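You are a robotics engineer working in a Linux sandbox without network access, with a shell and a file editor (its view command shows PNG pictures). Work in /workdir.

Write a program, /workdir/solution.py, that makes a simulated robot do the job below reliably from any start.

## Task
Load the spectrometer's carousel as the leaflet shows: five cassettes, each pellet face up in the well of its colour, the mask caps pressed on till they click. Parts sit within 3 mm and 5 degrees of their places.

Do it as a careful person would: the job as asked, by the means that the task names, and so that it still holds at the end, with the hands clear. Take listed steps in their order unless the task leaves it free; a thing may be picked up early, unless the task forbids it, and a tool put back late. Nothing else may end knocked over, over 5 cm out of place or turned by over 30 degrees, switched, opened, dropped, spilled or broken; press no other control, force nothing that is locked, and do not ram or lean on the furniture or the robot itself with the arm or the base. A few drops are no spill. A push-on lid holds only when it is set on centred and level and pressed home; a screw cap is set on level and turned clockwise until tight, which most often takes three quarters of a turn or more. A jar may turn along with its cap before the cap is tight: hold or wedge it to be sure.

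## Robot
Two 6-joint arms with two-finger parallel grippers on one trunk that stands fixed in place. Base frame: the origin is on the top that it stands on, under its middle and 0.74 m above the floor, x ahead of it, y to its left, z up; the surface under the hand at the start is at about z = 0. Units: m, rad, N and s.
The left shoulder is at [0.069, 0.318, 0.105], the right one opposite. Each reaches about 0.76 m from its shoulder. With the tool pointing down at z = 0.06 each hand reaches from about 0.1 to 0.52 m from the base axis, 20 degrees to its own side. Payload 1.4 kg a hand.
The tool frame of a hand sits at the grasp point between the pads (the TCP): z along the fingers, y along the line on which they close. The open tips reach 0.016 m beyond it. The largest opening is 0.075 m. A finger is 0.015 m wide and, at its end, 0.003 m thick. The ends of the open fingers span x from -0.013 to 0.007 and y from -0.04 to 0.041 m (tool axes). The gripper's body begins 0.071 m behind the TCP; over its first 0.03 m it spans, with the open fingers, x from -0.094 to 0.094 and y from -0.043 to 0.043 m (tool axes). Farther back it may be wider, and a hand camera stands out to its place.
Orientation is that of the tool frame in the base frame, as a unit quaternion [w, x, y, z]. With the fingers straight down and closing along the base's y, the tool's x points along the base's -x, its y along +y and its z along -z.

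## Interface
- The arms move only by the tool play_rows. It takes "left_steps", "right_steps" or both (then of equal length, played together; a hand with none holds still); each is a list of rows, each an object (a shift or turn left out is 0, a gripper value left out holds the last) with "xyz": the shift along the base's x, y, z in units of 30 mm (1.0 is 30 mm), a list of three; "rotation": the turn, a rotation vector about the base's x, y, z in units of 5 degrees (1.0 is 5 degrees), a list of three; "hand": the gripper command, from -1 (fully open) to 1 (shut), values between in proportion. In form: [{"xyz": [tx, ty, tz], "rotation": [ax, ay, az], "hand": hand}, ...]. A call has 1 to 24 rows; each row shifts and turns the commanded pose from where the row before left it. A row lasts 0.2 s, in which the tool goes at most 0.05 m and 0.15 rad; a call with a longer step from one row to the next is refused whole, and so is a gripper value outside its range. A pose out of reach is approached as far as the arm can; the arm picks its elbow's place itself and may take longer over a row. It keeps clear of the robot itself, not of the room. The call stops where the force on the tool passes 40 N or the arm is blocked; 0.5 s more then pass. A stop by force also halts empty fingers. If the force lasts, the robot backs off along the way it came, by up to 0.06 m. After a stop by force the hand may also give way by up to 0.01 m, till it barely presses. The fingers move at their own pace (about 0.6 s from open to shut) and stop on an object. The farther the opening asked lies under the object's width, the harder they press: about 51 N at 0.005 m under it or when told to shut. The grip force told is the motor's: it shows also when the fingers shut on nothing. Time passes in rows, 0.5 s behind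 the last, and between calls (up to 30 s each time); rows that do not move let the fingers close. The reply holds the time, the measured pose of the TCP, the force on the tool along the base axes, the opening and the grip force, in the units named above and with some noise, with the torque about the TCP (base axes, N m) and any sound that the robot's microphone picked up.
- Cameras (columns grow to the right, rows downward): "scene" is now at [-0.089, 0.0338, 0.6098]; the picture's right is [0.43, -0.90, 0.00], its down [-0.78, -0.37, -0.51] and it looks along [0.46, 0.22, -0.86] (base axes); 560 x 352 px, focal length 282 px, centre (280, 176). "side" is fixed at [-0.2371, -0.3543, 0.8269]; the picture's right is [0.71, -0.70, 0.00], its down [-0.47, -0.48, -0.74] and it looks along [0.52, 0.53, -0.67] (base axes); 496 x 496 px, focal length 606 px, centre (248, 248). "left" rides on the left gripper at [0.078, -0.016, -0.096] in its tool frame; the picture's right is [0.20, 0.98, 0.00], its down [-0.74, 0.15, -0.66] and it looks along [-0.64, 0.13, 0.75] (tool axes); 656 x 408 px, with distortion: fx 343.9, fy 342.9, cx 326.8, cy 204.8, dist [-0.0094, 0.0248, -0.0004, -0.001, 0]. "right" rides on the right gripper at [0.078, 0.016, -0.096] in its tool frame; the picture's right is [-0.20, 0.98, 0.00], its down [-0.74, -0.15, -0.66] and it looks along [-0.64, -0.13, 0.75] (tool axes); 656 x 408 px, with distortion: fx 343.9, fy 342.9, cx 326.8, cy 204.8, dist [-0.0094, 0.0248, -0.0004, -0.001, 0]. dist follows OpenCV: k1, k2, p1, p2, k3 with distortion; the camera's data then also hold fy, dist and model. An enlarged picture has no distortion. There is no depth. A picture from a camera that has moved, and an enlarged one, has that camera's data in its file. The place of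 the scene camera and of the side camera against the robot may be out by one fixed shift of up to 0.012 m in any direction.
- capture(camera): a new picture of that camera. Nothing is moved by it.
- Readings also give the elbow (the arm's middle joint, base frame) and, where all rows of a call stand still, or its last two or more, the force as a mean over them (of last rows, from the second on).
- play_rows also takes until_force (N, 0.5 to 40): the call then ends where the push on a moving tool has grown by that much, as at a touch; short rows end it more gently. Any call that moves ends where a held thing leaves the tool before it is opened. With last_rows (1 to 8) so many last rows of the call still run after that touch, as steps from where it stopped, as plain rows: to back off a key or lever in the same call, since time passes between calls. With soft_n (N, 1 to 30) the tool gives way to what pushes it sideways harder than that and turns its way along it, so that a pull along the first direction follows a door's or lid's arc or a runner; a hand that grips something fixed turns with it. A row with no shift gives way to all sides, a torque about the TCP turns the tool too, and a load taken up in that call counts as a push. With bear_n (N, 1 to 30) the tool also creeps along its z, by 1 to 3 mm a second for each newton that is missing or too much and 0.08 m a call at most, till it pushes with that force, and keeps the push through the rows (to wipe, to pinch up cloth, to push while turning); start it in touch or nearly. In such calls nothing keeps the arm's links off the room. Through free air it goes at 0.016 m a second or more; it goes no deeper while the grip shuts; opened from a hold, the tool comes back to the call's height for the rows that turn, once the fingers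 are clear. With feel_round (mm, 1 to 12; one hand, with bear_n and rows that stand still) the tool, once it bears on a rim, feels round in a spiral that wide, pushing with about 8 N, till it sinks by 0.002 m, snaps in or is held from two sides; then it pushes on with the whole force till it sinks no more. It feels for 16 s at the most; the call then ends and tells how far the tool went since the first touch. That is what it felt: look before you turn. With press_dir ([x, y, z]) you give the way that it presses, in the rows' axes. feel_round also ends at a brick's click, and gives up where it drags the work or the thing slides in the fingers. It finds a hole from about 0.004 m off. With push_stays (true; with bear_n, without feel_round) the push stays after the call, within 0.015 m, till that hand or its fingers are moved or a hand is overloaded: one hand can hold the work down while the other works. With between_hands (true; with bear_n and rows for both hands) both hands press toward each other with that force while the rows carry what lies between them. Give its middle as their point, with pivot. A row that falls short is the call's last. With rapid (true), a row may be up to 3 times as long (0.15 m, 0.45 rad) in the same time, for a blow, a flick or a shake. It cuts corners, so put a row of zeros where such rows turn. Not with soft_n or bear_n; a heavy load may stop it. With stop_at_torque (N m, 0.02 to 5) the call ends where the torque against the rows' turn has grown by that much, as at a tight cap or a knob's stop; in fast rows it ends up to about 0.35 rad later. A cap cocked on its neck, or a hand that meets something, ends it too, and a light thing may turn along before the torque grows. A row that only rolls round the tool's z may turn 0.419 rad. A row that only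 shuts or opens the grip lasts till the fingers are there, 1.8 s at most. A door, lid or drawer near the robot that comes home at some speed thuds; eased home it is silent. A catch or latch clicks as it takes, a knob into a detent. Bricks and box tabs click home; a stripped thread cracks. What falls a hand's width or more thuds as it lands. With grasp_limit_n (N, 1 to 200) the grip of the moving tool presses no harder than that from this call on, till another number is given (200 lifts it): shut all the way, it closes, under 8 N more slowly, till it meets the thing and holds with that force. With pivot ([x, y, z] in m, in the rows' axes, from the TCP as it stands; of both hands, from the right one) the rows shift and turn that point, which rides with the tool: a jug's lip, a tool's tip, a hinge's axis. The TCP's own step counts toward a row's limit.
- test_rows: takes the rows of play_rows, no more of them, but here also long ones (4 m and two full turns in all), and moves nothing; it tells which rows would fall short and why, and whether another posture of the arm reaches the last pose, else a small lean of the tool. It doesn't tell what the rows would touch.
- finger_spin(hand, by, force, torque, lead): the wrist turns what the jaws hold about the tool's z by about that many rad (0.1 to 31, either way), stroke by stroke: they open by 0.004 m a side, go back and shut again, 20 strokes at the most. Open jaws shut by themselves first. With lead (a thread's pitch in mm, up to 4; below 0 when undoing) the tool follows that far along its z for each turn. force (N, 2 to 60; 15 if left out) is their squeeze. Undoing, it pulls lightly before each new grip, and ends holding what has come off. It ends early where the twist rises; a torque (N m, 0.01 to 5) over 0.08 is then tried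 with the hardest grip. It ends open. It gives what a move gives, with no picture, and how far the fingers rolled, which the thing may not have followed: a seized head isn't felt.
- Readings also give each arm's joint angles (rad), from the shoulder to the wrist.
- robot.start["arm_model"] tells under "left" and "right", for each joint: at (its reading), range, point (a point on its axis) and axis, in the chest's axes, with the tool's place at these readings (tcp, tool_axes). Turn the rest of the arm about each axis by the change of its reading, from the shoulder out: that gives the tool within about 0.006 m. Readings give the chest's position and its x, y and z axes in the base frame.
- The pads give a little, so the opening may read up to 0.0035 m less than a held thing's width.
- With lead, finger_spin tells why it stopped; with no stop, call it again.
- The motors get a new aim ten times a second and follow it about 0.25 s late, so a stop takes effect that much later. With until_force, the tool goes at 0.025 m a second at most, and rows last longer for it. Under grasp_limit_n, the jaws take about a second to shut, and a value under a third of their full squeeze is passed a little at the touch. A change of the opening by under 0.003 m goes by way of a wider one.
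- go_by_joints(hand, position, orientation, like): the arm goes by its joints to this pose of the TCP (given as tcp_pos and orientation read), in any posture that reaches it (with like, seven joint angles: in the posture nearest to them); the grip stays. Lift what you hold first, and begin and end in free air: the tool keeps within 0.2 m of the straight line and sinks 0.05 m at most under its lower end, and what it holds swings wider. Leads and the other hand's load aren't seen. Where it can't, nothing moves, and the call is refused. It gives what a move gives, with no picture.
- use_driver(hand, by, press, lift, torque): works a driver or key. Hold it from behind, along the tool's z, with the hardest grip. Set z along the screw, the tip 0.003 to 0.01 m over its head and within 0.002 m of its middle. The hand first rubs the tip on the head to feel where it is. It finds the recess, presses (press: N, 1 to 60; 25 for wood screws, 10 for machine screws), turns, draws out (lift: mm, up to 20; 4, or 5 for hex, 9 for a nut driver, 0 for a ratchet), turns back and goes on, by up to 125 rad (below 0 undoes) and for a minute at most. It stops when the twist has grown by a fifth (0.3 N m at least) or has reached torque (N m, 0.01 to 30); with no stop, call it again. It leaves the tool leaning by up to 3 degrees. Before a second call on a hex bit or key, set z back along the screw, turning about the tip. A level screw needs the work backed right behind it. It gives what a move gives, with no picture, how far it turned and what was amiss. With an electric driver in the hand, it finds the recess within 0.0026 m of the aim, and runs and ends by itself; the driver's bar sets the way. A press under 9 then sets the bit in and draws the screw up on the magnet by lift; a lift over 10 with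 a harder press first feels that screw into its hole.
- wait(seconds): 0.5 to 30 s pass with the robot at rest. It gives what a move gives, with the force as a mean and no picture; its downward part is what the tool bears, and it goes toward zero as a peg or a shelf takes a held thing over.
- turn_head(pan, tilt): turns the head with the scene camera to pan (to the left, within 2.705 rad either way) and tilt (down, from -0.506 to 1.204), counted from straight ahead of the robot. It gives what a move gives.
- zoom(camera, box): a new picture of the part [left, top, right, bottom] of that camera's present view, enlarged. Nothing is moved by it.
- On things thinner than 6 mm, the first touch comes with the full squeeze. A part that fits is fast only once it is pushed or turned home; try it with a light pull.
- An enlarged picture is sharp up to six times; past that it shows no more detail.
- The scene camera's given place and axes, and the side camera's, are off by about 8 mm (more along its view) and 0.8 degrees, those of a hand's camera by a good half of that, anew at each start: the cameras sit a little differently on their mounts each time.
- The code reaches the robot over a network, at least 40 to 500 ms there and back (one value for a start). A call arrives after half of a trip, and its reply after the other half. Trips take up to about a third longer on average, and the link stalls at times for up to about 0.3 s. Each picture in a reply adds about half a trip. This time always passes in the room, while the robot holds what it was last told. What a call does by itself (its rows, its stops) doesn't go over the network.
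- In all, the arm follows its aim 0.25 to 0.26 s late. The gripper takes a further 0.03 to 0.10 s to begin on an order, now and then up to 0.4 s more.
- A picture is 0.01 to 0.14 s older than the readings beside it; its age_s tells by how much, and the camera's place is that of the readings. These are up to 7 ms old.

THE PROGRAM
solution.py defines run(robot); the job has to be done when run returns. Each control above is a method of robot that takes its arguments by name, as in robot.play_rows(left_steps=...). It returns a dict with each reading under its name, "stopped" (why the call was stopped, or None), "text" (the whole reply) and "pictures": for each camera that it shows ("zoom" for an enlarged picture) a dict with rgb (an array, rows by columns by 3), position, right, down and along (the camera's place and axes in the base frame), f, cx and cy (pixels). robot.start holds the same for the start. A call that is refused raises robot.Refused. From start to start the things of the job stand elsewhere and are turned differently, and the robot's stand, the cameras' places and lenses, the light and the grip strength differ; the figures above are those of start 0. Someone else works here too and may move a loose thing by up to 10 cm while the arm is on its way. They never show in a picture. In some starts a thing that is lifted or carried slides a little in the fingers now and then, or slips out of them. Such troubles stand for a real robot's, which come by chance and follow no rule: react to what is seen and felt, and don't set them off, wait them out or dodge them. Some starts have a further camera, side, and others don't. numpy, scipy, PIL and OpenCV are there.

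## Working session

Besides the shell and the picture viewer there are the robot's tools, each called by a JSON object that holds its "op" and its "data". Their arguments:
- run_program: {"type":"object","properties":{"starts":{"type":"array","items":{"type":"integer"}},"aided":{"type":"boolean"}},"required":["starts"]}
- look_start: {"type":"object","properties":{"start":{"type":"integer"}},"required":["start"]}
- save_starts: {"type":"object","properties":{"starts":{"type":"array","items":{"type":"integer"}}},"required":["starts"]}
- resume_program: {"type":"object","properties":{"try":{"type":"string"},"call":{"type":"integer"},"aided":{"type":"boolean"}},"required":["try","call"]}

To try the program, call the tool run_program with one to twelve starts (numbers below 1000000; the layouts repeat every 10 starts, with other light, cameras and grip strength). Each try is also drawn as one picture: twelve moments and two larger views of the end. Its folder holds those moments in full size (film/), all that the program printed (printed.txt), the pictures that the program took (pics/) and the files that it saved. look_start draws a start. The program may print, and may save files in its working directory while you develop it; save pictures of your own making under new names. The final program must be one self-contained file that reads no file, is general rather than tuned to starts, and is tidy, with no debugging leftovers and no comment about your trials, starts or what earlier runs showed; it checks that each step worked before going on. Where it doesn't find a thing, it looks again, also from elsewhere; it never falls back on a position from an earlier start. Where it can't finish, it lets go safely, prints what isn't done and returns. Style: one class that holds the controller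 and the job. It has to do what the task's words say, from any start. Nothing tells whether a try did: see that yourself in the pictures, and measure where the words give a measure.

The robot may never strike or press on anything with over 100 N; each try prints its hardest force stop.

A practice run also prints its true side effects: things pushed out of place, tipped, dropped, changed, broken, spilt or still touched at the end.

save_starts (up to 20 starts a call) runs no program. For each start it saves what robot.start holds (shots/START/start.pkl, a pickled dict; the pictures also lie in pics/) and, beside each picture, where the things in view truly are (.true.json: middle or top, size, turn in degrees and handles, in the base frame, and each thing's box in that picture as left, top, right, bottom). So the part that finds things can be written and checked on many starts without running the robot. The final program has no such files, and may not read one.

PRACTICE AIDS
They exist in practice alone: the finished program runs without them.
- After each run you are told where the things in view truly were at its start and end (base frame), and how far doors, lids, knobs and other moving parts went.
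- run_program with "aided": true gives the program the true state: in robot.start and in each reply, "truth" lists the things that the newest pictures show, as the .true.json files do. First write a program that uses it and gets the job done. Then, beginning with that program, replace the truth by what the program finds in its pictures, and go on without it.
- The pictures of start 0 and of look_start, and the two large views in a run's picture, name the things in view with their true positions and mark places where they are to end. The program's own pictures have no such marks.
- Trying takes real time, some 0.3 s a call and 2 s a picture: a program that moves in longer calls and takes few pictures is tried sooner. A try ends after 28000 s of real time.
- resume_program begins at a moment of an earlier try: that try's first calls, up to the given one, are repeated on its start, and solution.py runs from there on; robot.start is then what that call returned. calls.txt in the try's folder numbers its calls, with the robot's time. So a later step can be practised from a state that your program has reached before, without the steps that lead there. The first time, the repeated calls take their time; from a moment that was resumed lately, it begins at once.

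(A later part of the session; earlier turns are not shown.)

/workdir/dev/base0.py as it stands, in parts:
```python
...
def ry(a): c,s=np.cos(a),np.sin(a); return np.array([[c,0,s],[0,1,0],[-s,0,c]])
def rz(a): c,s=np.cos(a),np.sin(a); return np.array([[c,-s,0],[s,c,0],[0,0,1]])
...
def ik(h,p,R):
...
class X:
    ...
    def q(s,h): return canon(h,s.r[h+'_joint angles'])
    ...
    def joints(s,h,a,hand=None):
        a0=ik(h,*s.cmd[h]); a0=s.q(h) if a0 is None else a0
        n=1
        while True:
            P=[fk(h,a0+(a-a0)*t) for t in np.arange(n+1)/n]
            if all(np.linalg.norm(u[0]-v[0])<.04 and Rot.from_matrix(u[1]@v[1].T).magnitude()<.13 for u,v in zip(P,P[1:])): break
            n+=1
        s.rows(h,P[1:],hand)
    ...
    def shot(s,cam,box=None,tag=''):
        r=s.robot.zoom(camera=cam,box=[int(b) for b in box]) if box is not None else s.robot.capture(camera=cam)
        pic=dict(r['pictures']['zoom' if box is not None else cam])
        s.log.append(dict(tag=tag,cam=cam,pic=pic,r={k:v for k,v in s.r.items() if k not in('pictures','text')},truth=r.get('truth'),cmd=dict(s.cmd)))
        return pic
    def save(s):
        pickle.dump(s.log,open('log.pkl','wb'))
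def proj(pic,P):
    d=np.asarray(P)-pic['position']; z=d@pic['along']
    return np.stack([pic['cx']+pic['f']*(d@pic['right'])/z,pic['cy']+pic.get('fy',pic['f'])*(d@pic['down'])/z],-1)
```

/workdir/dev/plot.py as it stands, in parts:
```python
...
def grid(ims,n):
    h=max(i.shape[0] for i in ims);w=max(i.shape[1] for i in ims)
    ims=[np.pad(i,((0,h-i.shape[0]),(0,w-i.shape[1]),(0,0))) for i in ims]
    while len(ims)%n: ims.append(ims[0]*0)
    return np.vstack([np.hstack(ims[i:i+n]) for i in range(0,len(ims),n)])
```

View /workdir/m.png

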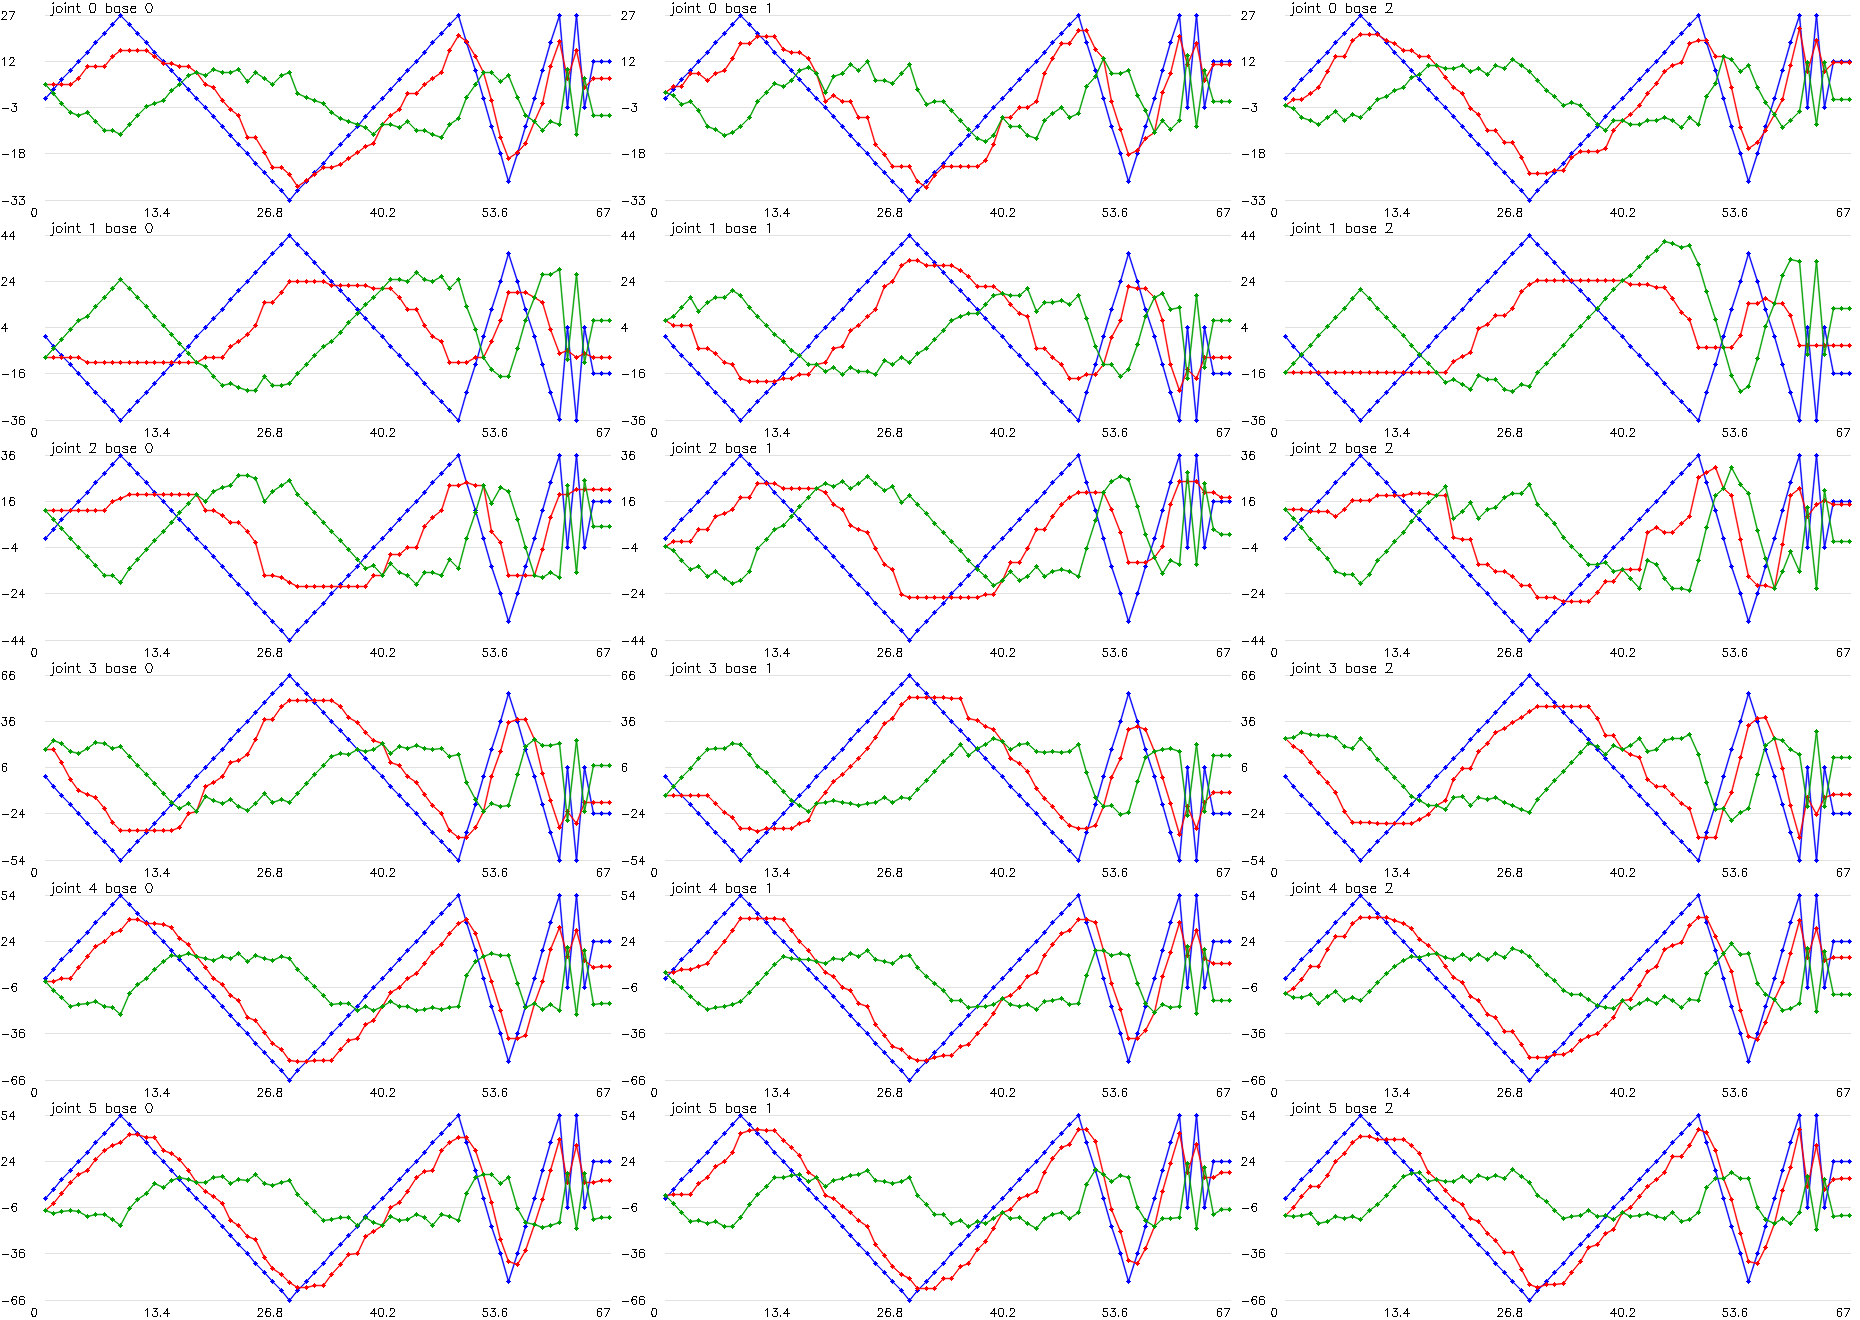

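View /workdir/s.png

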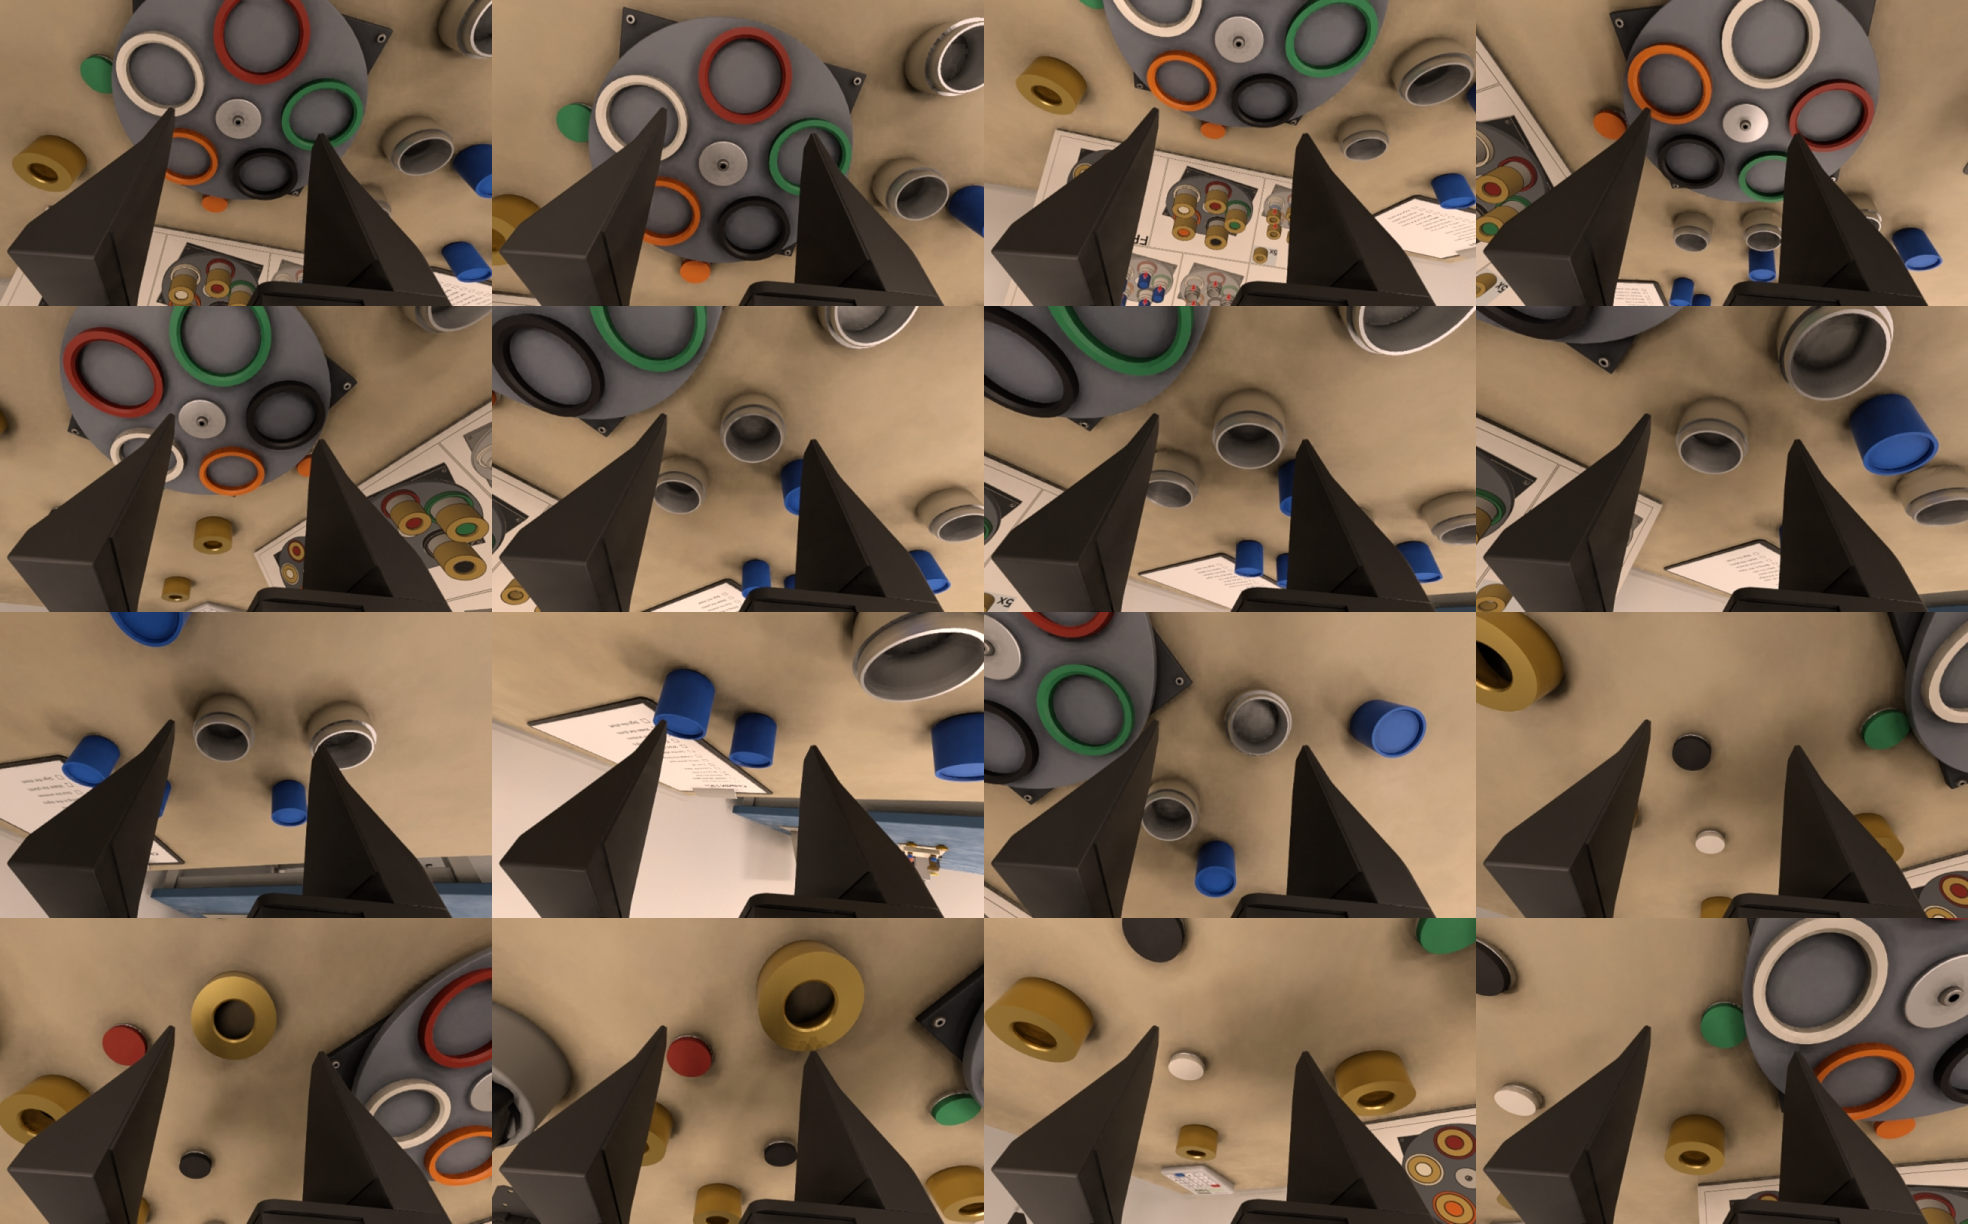

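```bash
cd /workdir; cat >> dev/base0.py <<'EOF'
def tool(az,tilt,roll=0): return rz(az)@ry(np.pi-tilt)@rz(roll)
CAM={'left':np.array([.078,-.016,-.096]),'right':np.array([.078,.016,-.096])}
def hop(x,h,a,lift=.2):
    up=ik(h,*x.cmd[h]); up=x.q(h) if up is None else up; up[1]-=lift; x.joints(h,up)
    up=a.copy(); up[1]-=lift; x.joints(h,up)
    x.joints(h,a)
EOF
cat > dev/e3.py <<'EOF'
def run(robot):
    x=X(robot); h='left'
    for name,c,size in [('body',(.399,.473,.016),.05),('sup',(.309,.548,.02),.04),('sup',(.454,.652,.02),.04),('body',(.311,.653,.016),.05),('pel',(.342,-.016,.006),.035),('pel',(.242,.046,.006),.035),('cap',(.145,.175,.015),.055),('ring',(.30,.245,.02),.07),('car',(.325,.305,.02),.2)]:
        c=np.array(c); az=np.arctan2(c[1]-.3,c[0]-.06)
        for tilt,back,z in [(.6,.07,.075),(-.3,0.0,.08)]:
            if name=='car': z+=.03
            p=c+rz(az)@[-back,0,0]; p[2]=z
            a=ik(h,p,tool(az,tilt))
            if a is None: print('no',name,tilt); continue
            hop(x,h,a); x.r=robot.wait(seconds=.5)
            pic=x.shot(h,tag=name)
            u=proj(pic,c); s=pic['f']*size/np.linalg.norm(c-pic['position'])*.9
            if name!='car':
                b=[max(0,u[0]-1.6*s),max(0,u[1]-s),min(656,u[0]+1.6*s),min(408,u[1]+s)]
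                if b[3]>b[1]+20: x.shot(h,b,tag=name+'z')
    x.save()
EOF
cat dev/base0.py dev/e3.py > solution.py
```

```text
(no output)
```

{"op": "run_program", "data": {"starts": [0], "aided": true}}

```text
start 0: the program crashed; ended at 35 s after 39 calls; force stops 0; side effects: none; picture: runs/005_start0/film.png
truly, at the start (base frame, m): cassette body middle [0.195, 0.449, 0.016], turned 84.0 degrees; pellet support middle [0.309, 0.548, 0.02], turned -110.0 degrees; red ore pellet middle [0.114, 0.092, 0.006], turned -127.0 degrees; cassette body middle [0.311, 0.653, 0.016], turned -99.0 degrees; pellet support middle [0.454, 0.652, 0.02], turned -24.0 degrees; white ore pellet middle [0.342, -0.016, 0.006], turned -166.0 degrees; cassette body middle [0.219, 0.687, 0.016], turned -163.0 degrees; pellet support middle [0.114, 0.51, 0.02], turned 167.0 degrees; orange ore pellet middle [0.449, 0.301, 0.006], turned -168.0 degrees; cassette body middle [0.304, 0.471, 0.016], turned -119.0 degrees; pellet support middle [0.433, 0.72, 0.02], turned 152.0 degrees; black ore pellet middle [0.242, 0.046, 0.006], turned 112.0 degrees; cassette body middle [0.399, 0.473, 0.016], turned 77.0 degrees; pellet support middle [0.281, 0.769, 0.02], turned 156.0 degrees; green ore pellet middle [0.314, 0.178, 0.006], turned 65.0 degrees; mask cap middle [0.145, 0.175, 0.015], turned 150.0 degrees
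truly, at the end (base frame, m): cassette body middle [0.195, 0.449, 0.016], turned 84.0 degrees; pellet support middle [0.309, 0.548, 0.02], turned -110.0 degrees; red ore pellet middle [0.114, 0.092, 0.006], turned -127.0 degrees; cassette body middle [0.311, 0.653, 0.016], turned -99.0 degrees; pellet support middle [0.454, 0.652, 0.02], turned -24.0 degrees; white ore pellet middle [0.342, -0.016, 0.006], turned -166.0 degrees; cassette body middle [0.219, 0.687, 0.016], turned -163.0 degrees; pellet support middle [0.114, 0.51, 0.02], turned 167.0 degrees; orange ore pellet middle [0.449, 0.301, 0.006], turned -168.0 degrees; cassette body middle [0.304, 0.471, 0.016], turned -119.0 degrees; pellet support middle [0.433, 0.72, 0.02], turned 152.0 degrees; black ore pellet middle [0.242, 0.046, 0.006], turned 112.0 degrees; cassette body middle [0.399, 0.473, 0.016], turned 77.0 degrees; pellet support middle [0.281, 0.769, 0.02], turned 156.0 degrees; green ore pellet middle [0.314, 0.178, 0.006], turned 65.0 degrees; mask cap middle [0.145, 0.175, 0.015], turned 150.0 degrees
no body -0.3
no sup -0.3
no sup -0.3
no body -0.3
no pel -0.3
no pel -0.3
  | left hand out of reach, approached as far as the arm can: row 1 (row 1: the arm would meet the robot's body; short by 0.004 m and 0.0 rad)
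Traceback (most recent call last):
  File "solution.py", line 89, in run
    hop(x,h,a); x.r=robot.wait(seconds=.5)
    ~~~^^^^^^^
  File "solution.py", line 79, in hop
    x.joints(h,a)
    ~~~~~~~~^^^^^
  File "solution.py", line 61, in joints
    s.rows(h,P[1:],hand)
    ~~~~~~^^^^^^^^^^^^^^
  File "solution.py", line 44, in rows
    s.r=s.robot.play_rows(**{h+'_steps':rows[i:i+24]},**kw)
        ~~~~~~~~~~~~~~~~~^^^^^^^^^^^^^^^^^^^^^^^^^^^^^^^^^^
Refused: row 1 steps farther than a row can; nothing moved
```

```bash
cd /workdir/runs/005_start0; python3 -c "
import pickle,sys
sys.path.insert(0,'/workdir/dev')
from plot import *
L=pickle.load(open('log.pkl','rb'))
Z=[e for e in L if e['tag'].endswith('z')]
print([(i,e['tag']) for i,e in enumerate(L)])
cv2.imwrite('/workdir/s.png',grid([e['pic']['rgb'][::-1,::-1,::-1] for e in Z],3))
"
```

```text
Traceback (most recent call last):
  File "<string>", line 5, in <module>
    L=pickle.load(open('log.pkl','rb'))
                  ~~~~^^^^^^^^^^^^^^^^
FileNotFoundError: [Errno 2] No such file or directory: 'log.pkl'
```

View /workdir/s.png

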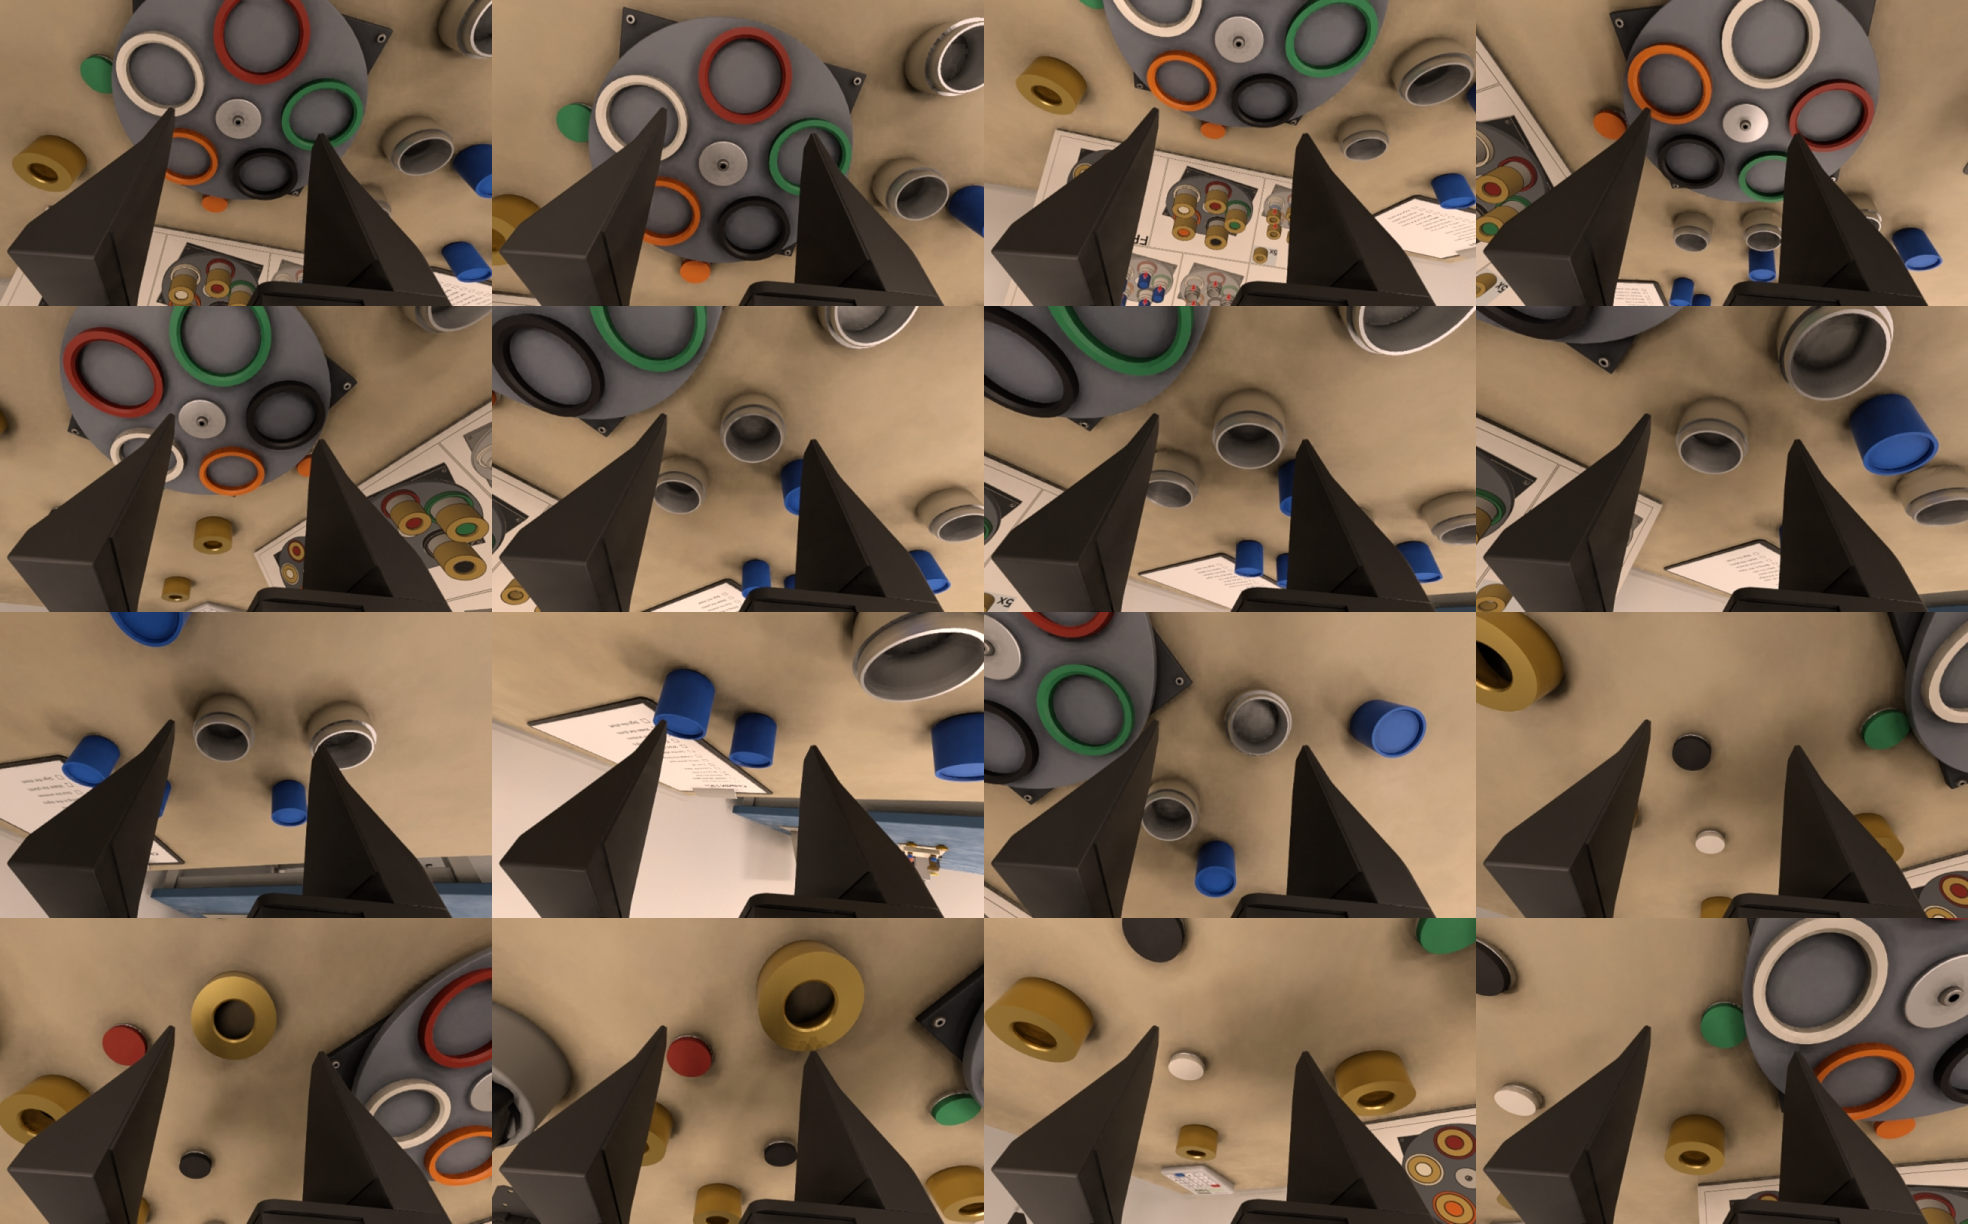

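```bash
cd /workdir/runs/005_start0; python3 -c "
import pickle,sys,glob
sys.path.insert(0,'/workdir/dev')
from plot import *
F=sorted(glob.glob('pics/*zoom.png')); print(F)
cv2.imwrite('/workdir/s.png',grid([cv2.imread(f)[::-1,::-1] for f in F],3))
"
cd /workdir; cat > dev/e3.py <<'EOF'
def run(robot):
    x=X(robot); h='left'
    for name,c,size,views in [('body',(.304,.471,.016),.05,[(-.25,0,.07),(0.1,0.02,.07)]),('sup',(.309,.548,.02),.04,[(-.05,-.02,.07)]),('ring',(.325,.305,.02),.2,[(-.3,.03,.1),(.3,.0,.12),(.65,.05,.09),(0,.04,.13)]),
         ('pel',(.242,.046,.006),.035,[(0,0,.05),(.3,0.02,.03)]),('cap',(.145,.175,.015),.055,[(0,-.03,.07)]),('cap',(.262,-.084,.015),.055,[(.6,.06,.06),(.3,.04,.06)])]:
        c=np.array(c); az=np.arctan2(c[1]-.3,c[0]-.06)
        for tilt,back,z in views:
            p=c+rz(az)@[-back,0,0]; p[2]=z
            a=ik(h,p,tool(az,tilt))
            if a is None: print('no',name,tilt); continue
            hop(x,h,a); x.r=robot.wait(seconds=.5)
            pic=x.shot(h,tag=name)
            u=proj(pic,c); s=pic['f']*size/np.linalg.norm(c-pic['position'])*.9
            if name=='ring':
                u=proj(pic,(.262,.305,.02)); s=pic['f']*.06/np.linalg.norm(c-pic['position'])
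            b=[max(0,u[0]-1.6*s),max(0,u[1]-s),min(656,u[0]+1.6*s),min(408,u[1]+s)]
            if b[3]>b[1]+20: x.shot(h,b,tag=name+'z')
            x.save()
EOF
cat dev/base0.py dev/e3.py > solution.py
```

```text
['pics/007_zoom.png', 'pics/013_zoom.png', 'pics/020_zoom.png', 'pics/027_zoom.png', 'pics/034_zoom.png', 'pics/041_zoom.png']
```

View /workdir/s.png

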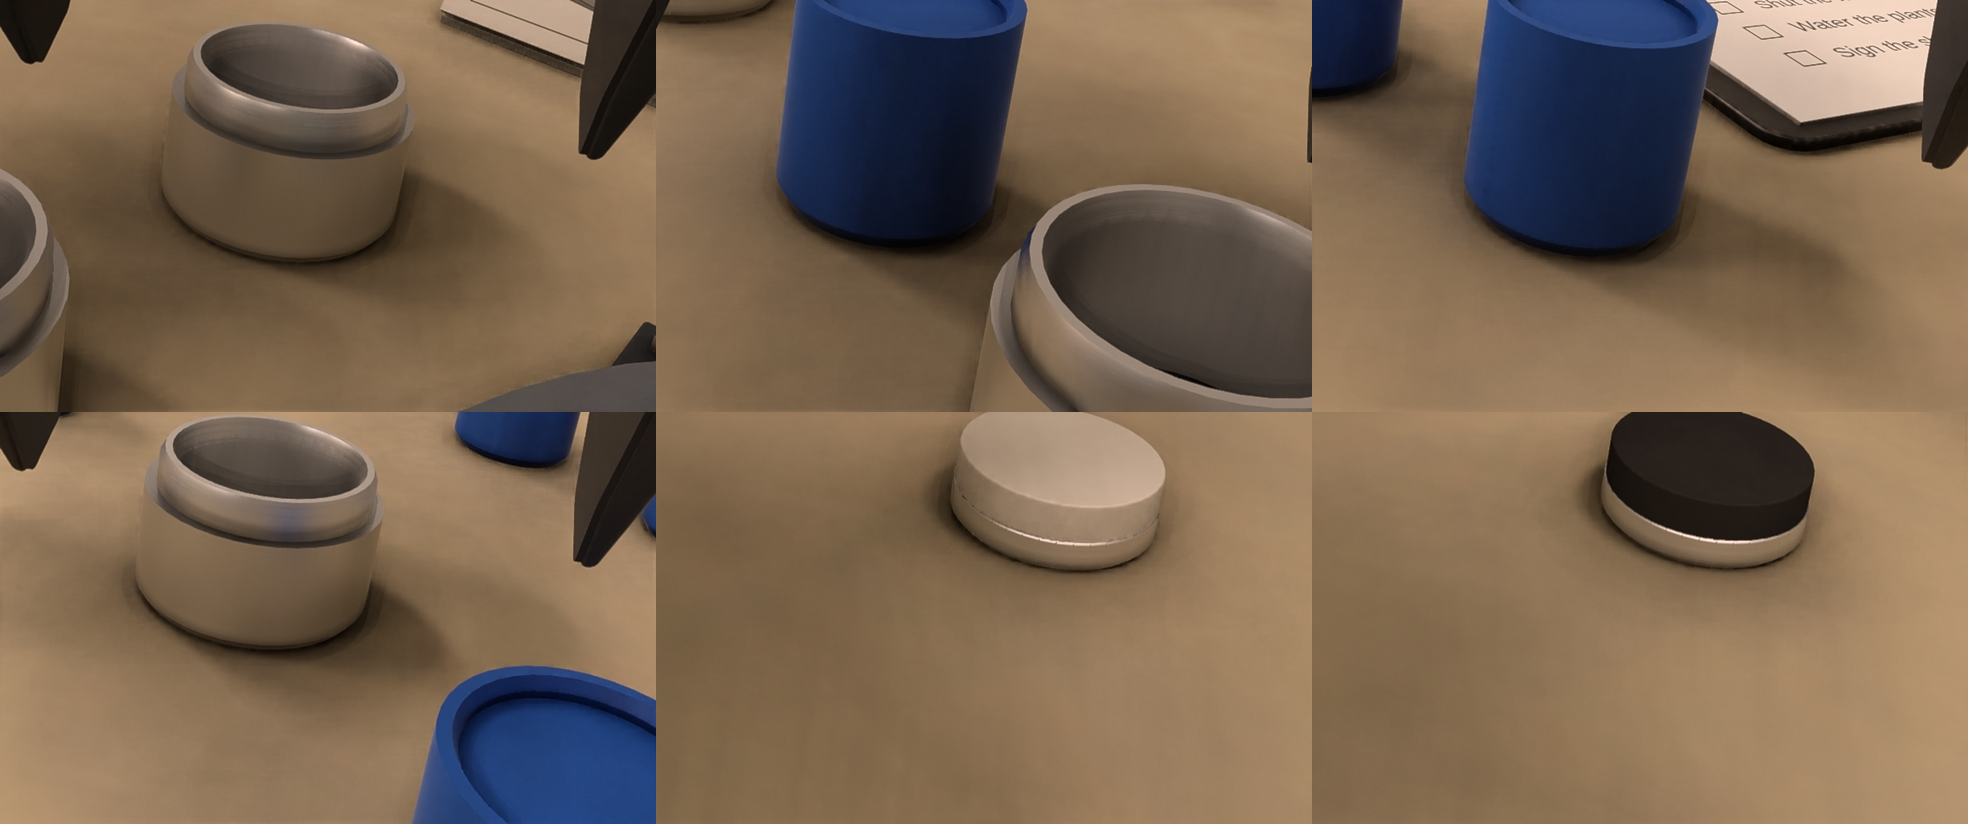

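{"op": "run_program", "data": {"starts": [0], "aided": true}}

```text
start 0: the program ran to its end; ended at 60 s after 70 calls; force stops 0; side effects: none; picture: runs/006_start0/film.png
truly, at the start (base frame, m): cassette body middle [0.195, 0.449, 0.016], turned 84.0 degrees; pellet support middle [0.309, 0.548, 0.02], turned -110.0 degrees; red ore pellet middle [0.114, 0.092, 0.006], turned -127.0 degrees; cassette body middle [0.311, 0.653, 0.016], turned -99.0 degrees; pellet support middle [0.454, 0.652, 0.02], turned -24.0 degrees; white ore pellet middle [0.342, -0.016, 0.006], turned -166.0 degrees; cassette body middle [0.219, 0.687, 0.016], turned -163.0 degrees; pellet support middle [0.114, 0.51, 0.02], turned 167.0 degrees; orange ore pellet middle [0.449, 0.301, 0.006], turned -168.0 degrees; cassette body middle [0.304, 0.471, 0.016], turned -119.0 degrees; pellet support middle [0.433, 0.72, 0.02], turned 152.0 degrees; black ore pellet middle [0.242, 0.046, 0.006], turned 112.0 degrees; cassette body middle [0.399, 0.473, 0.016], turned 77.0 degrees; pellet support middle [0.281, 0.769, 0.02], turned 156.0 degrees; green ore pellet middle [0.314, 0.178, 0.006], turned 65.0 degrees; mask cap middle [0.145, 0.175, 0.015], turned 150.0 degrees
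truly, at the end (base frame, m): cassette body middle [0.195, 0.449, 0.016], turned 84.0 degrees; pellet support middle [0.309, 0.548, 0.02], turned -110.0 degrees; red ore pellet middle [0.114, 0.092, 0.006], turned -127.0 degrees; cassette body middle [0.311, 0.653, 0.016], turned -99.0 degrees; pellet support middle [0.454, 0.652, 0.02], turned -24.0 degrees; white ore pellet middle [0.342, -0.016, 0.006], turned -166.0 degrees; cassette body middle [0.219, 0.687, 0.016], turned -163.0 degrees; pellet support middle [0.114, 0.51, 0.02], turned 167.0 degrees; orange ore pellet middle [0.449, 0.301, 0.006], turned -168.0 degrees; cassette body middle [0.304, 0.471, 0.016], turned -119.0 degrees; pellet support middle [0.433, 0.72, 0.02], turned 152.0 degrees; black ore pellet middle [0.242, 0.046, 0.006], turned 112.0 degrees; cassette body middle [0.399, 0.473, 0.016], turned 77.0 degrees; pellet support middle [0.281, 0.769, 0.02], turned 156.0 degrees; green ore pellet middle [0.314, 0.178, 0.006], turned 65.0 degrees; mask cap middle [0.145, 0.175, 0.015], turned 150.0 degrees
  | left hand out of reach, approached as far as the arm can: row 1 (row 1: the arm would meet the robot's body; short by 0.015 m and 0.087 rad)
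```

```bash
cd /workdir/runs/006_start0; python3 -c "
import pickle,sys
sys.path.insert(0,'/workdir/dev')
from plot import *
L=pickle.load(open('log.pkl','rb'))
Z=[e for e in L if e['tag'].endswith('z')]
print([(i,e['tag']) for i,e in enumerate(L)])
cv2.imwrite('/workdir/s.png',grid([e['pic']['rgb'][::-1,::-1,::-1] for e in Z],3))
"
```

```text
[(0, 'body'), (1, 'bodyz'), (2, 'body'), (3, 'bodyz'), (4, 'sup'), (5, 'supz'), (6, 'ring'), (7, 'ringz'), (8, 'ring'), (9, 'ring'), (10, 'ring'), (11, 'ringz'), (12, 'pel'), (13, 'pelz'), (14, 'pel'), (15, 'pelz'), (16, 'cap'), (17, 'capz'), (18, 'cap'), (19, 'capz'), (20, 'cap'), (21, 'capz')]
```

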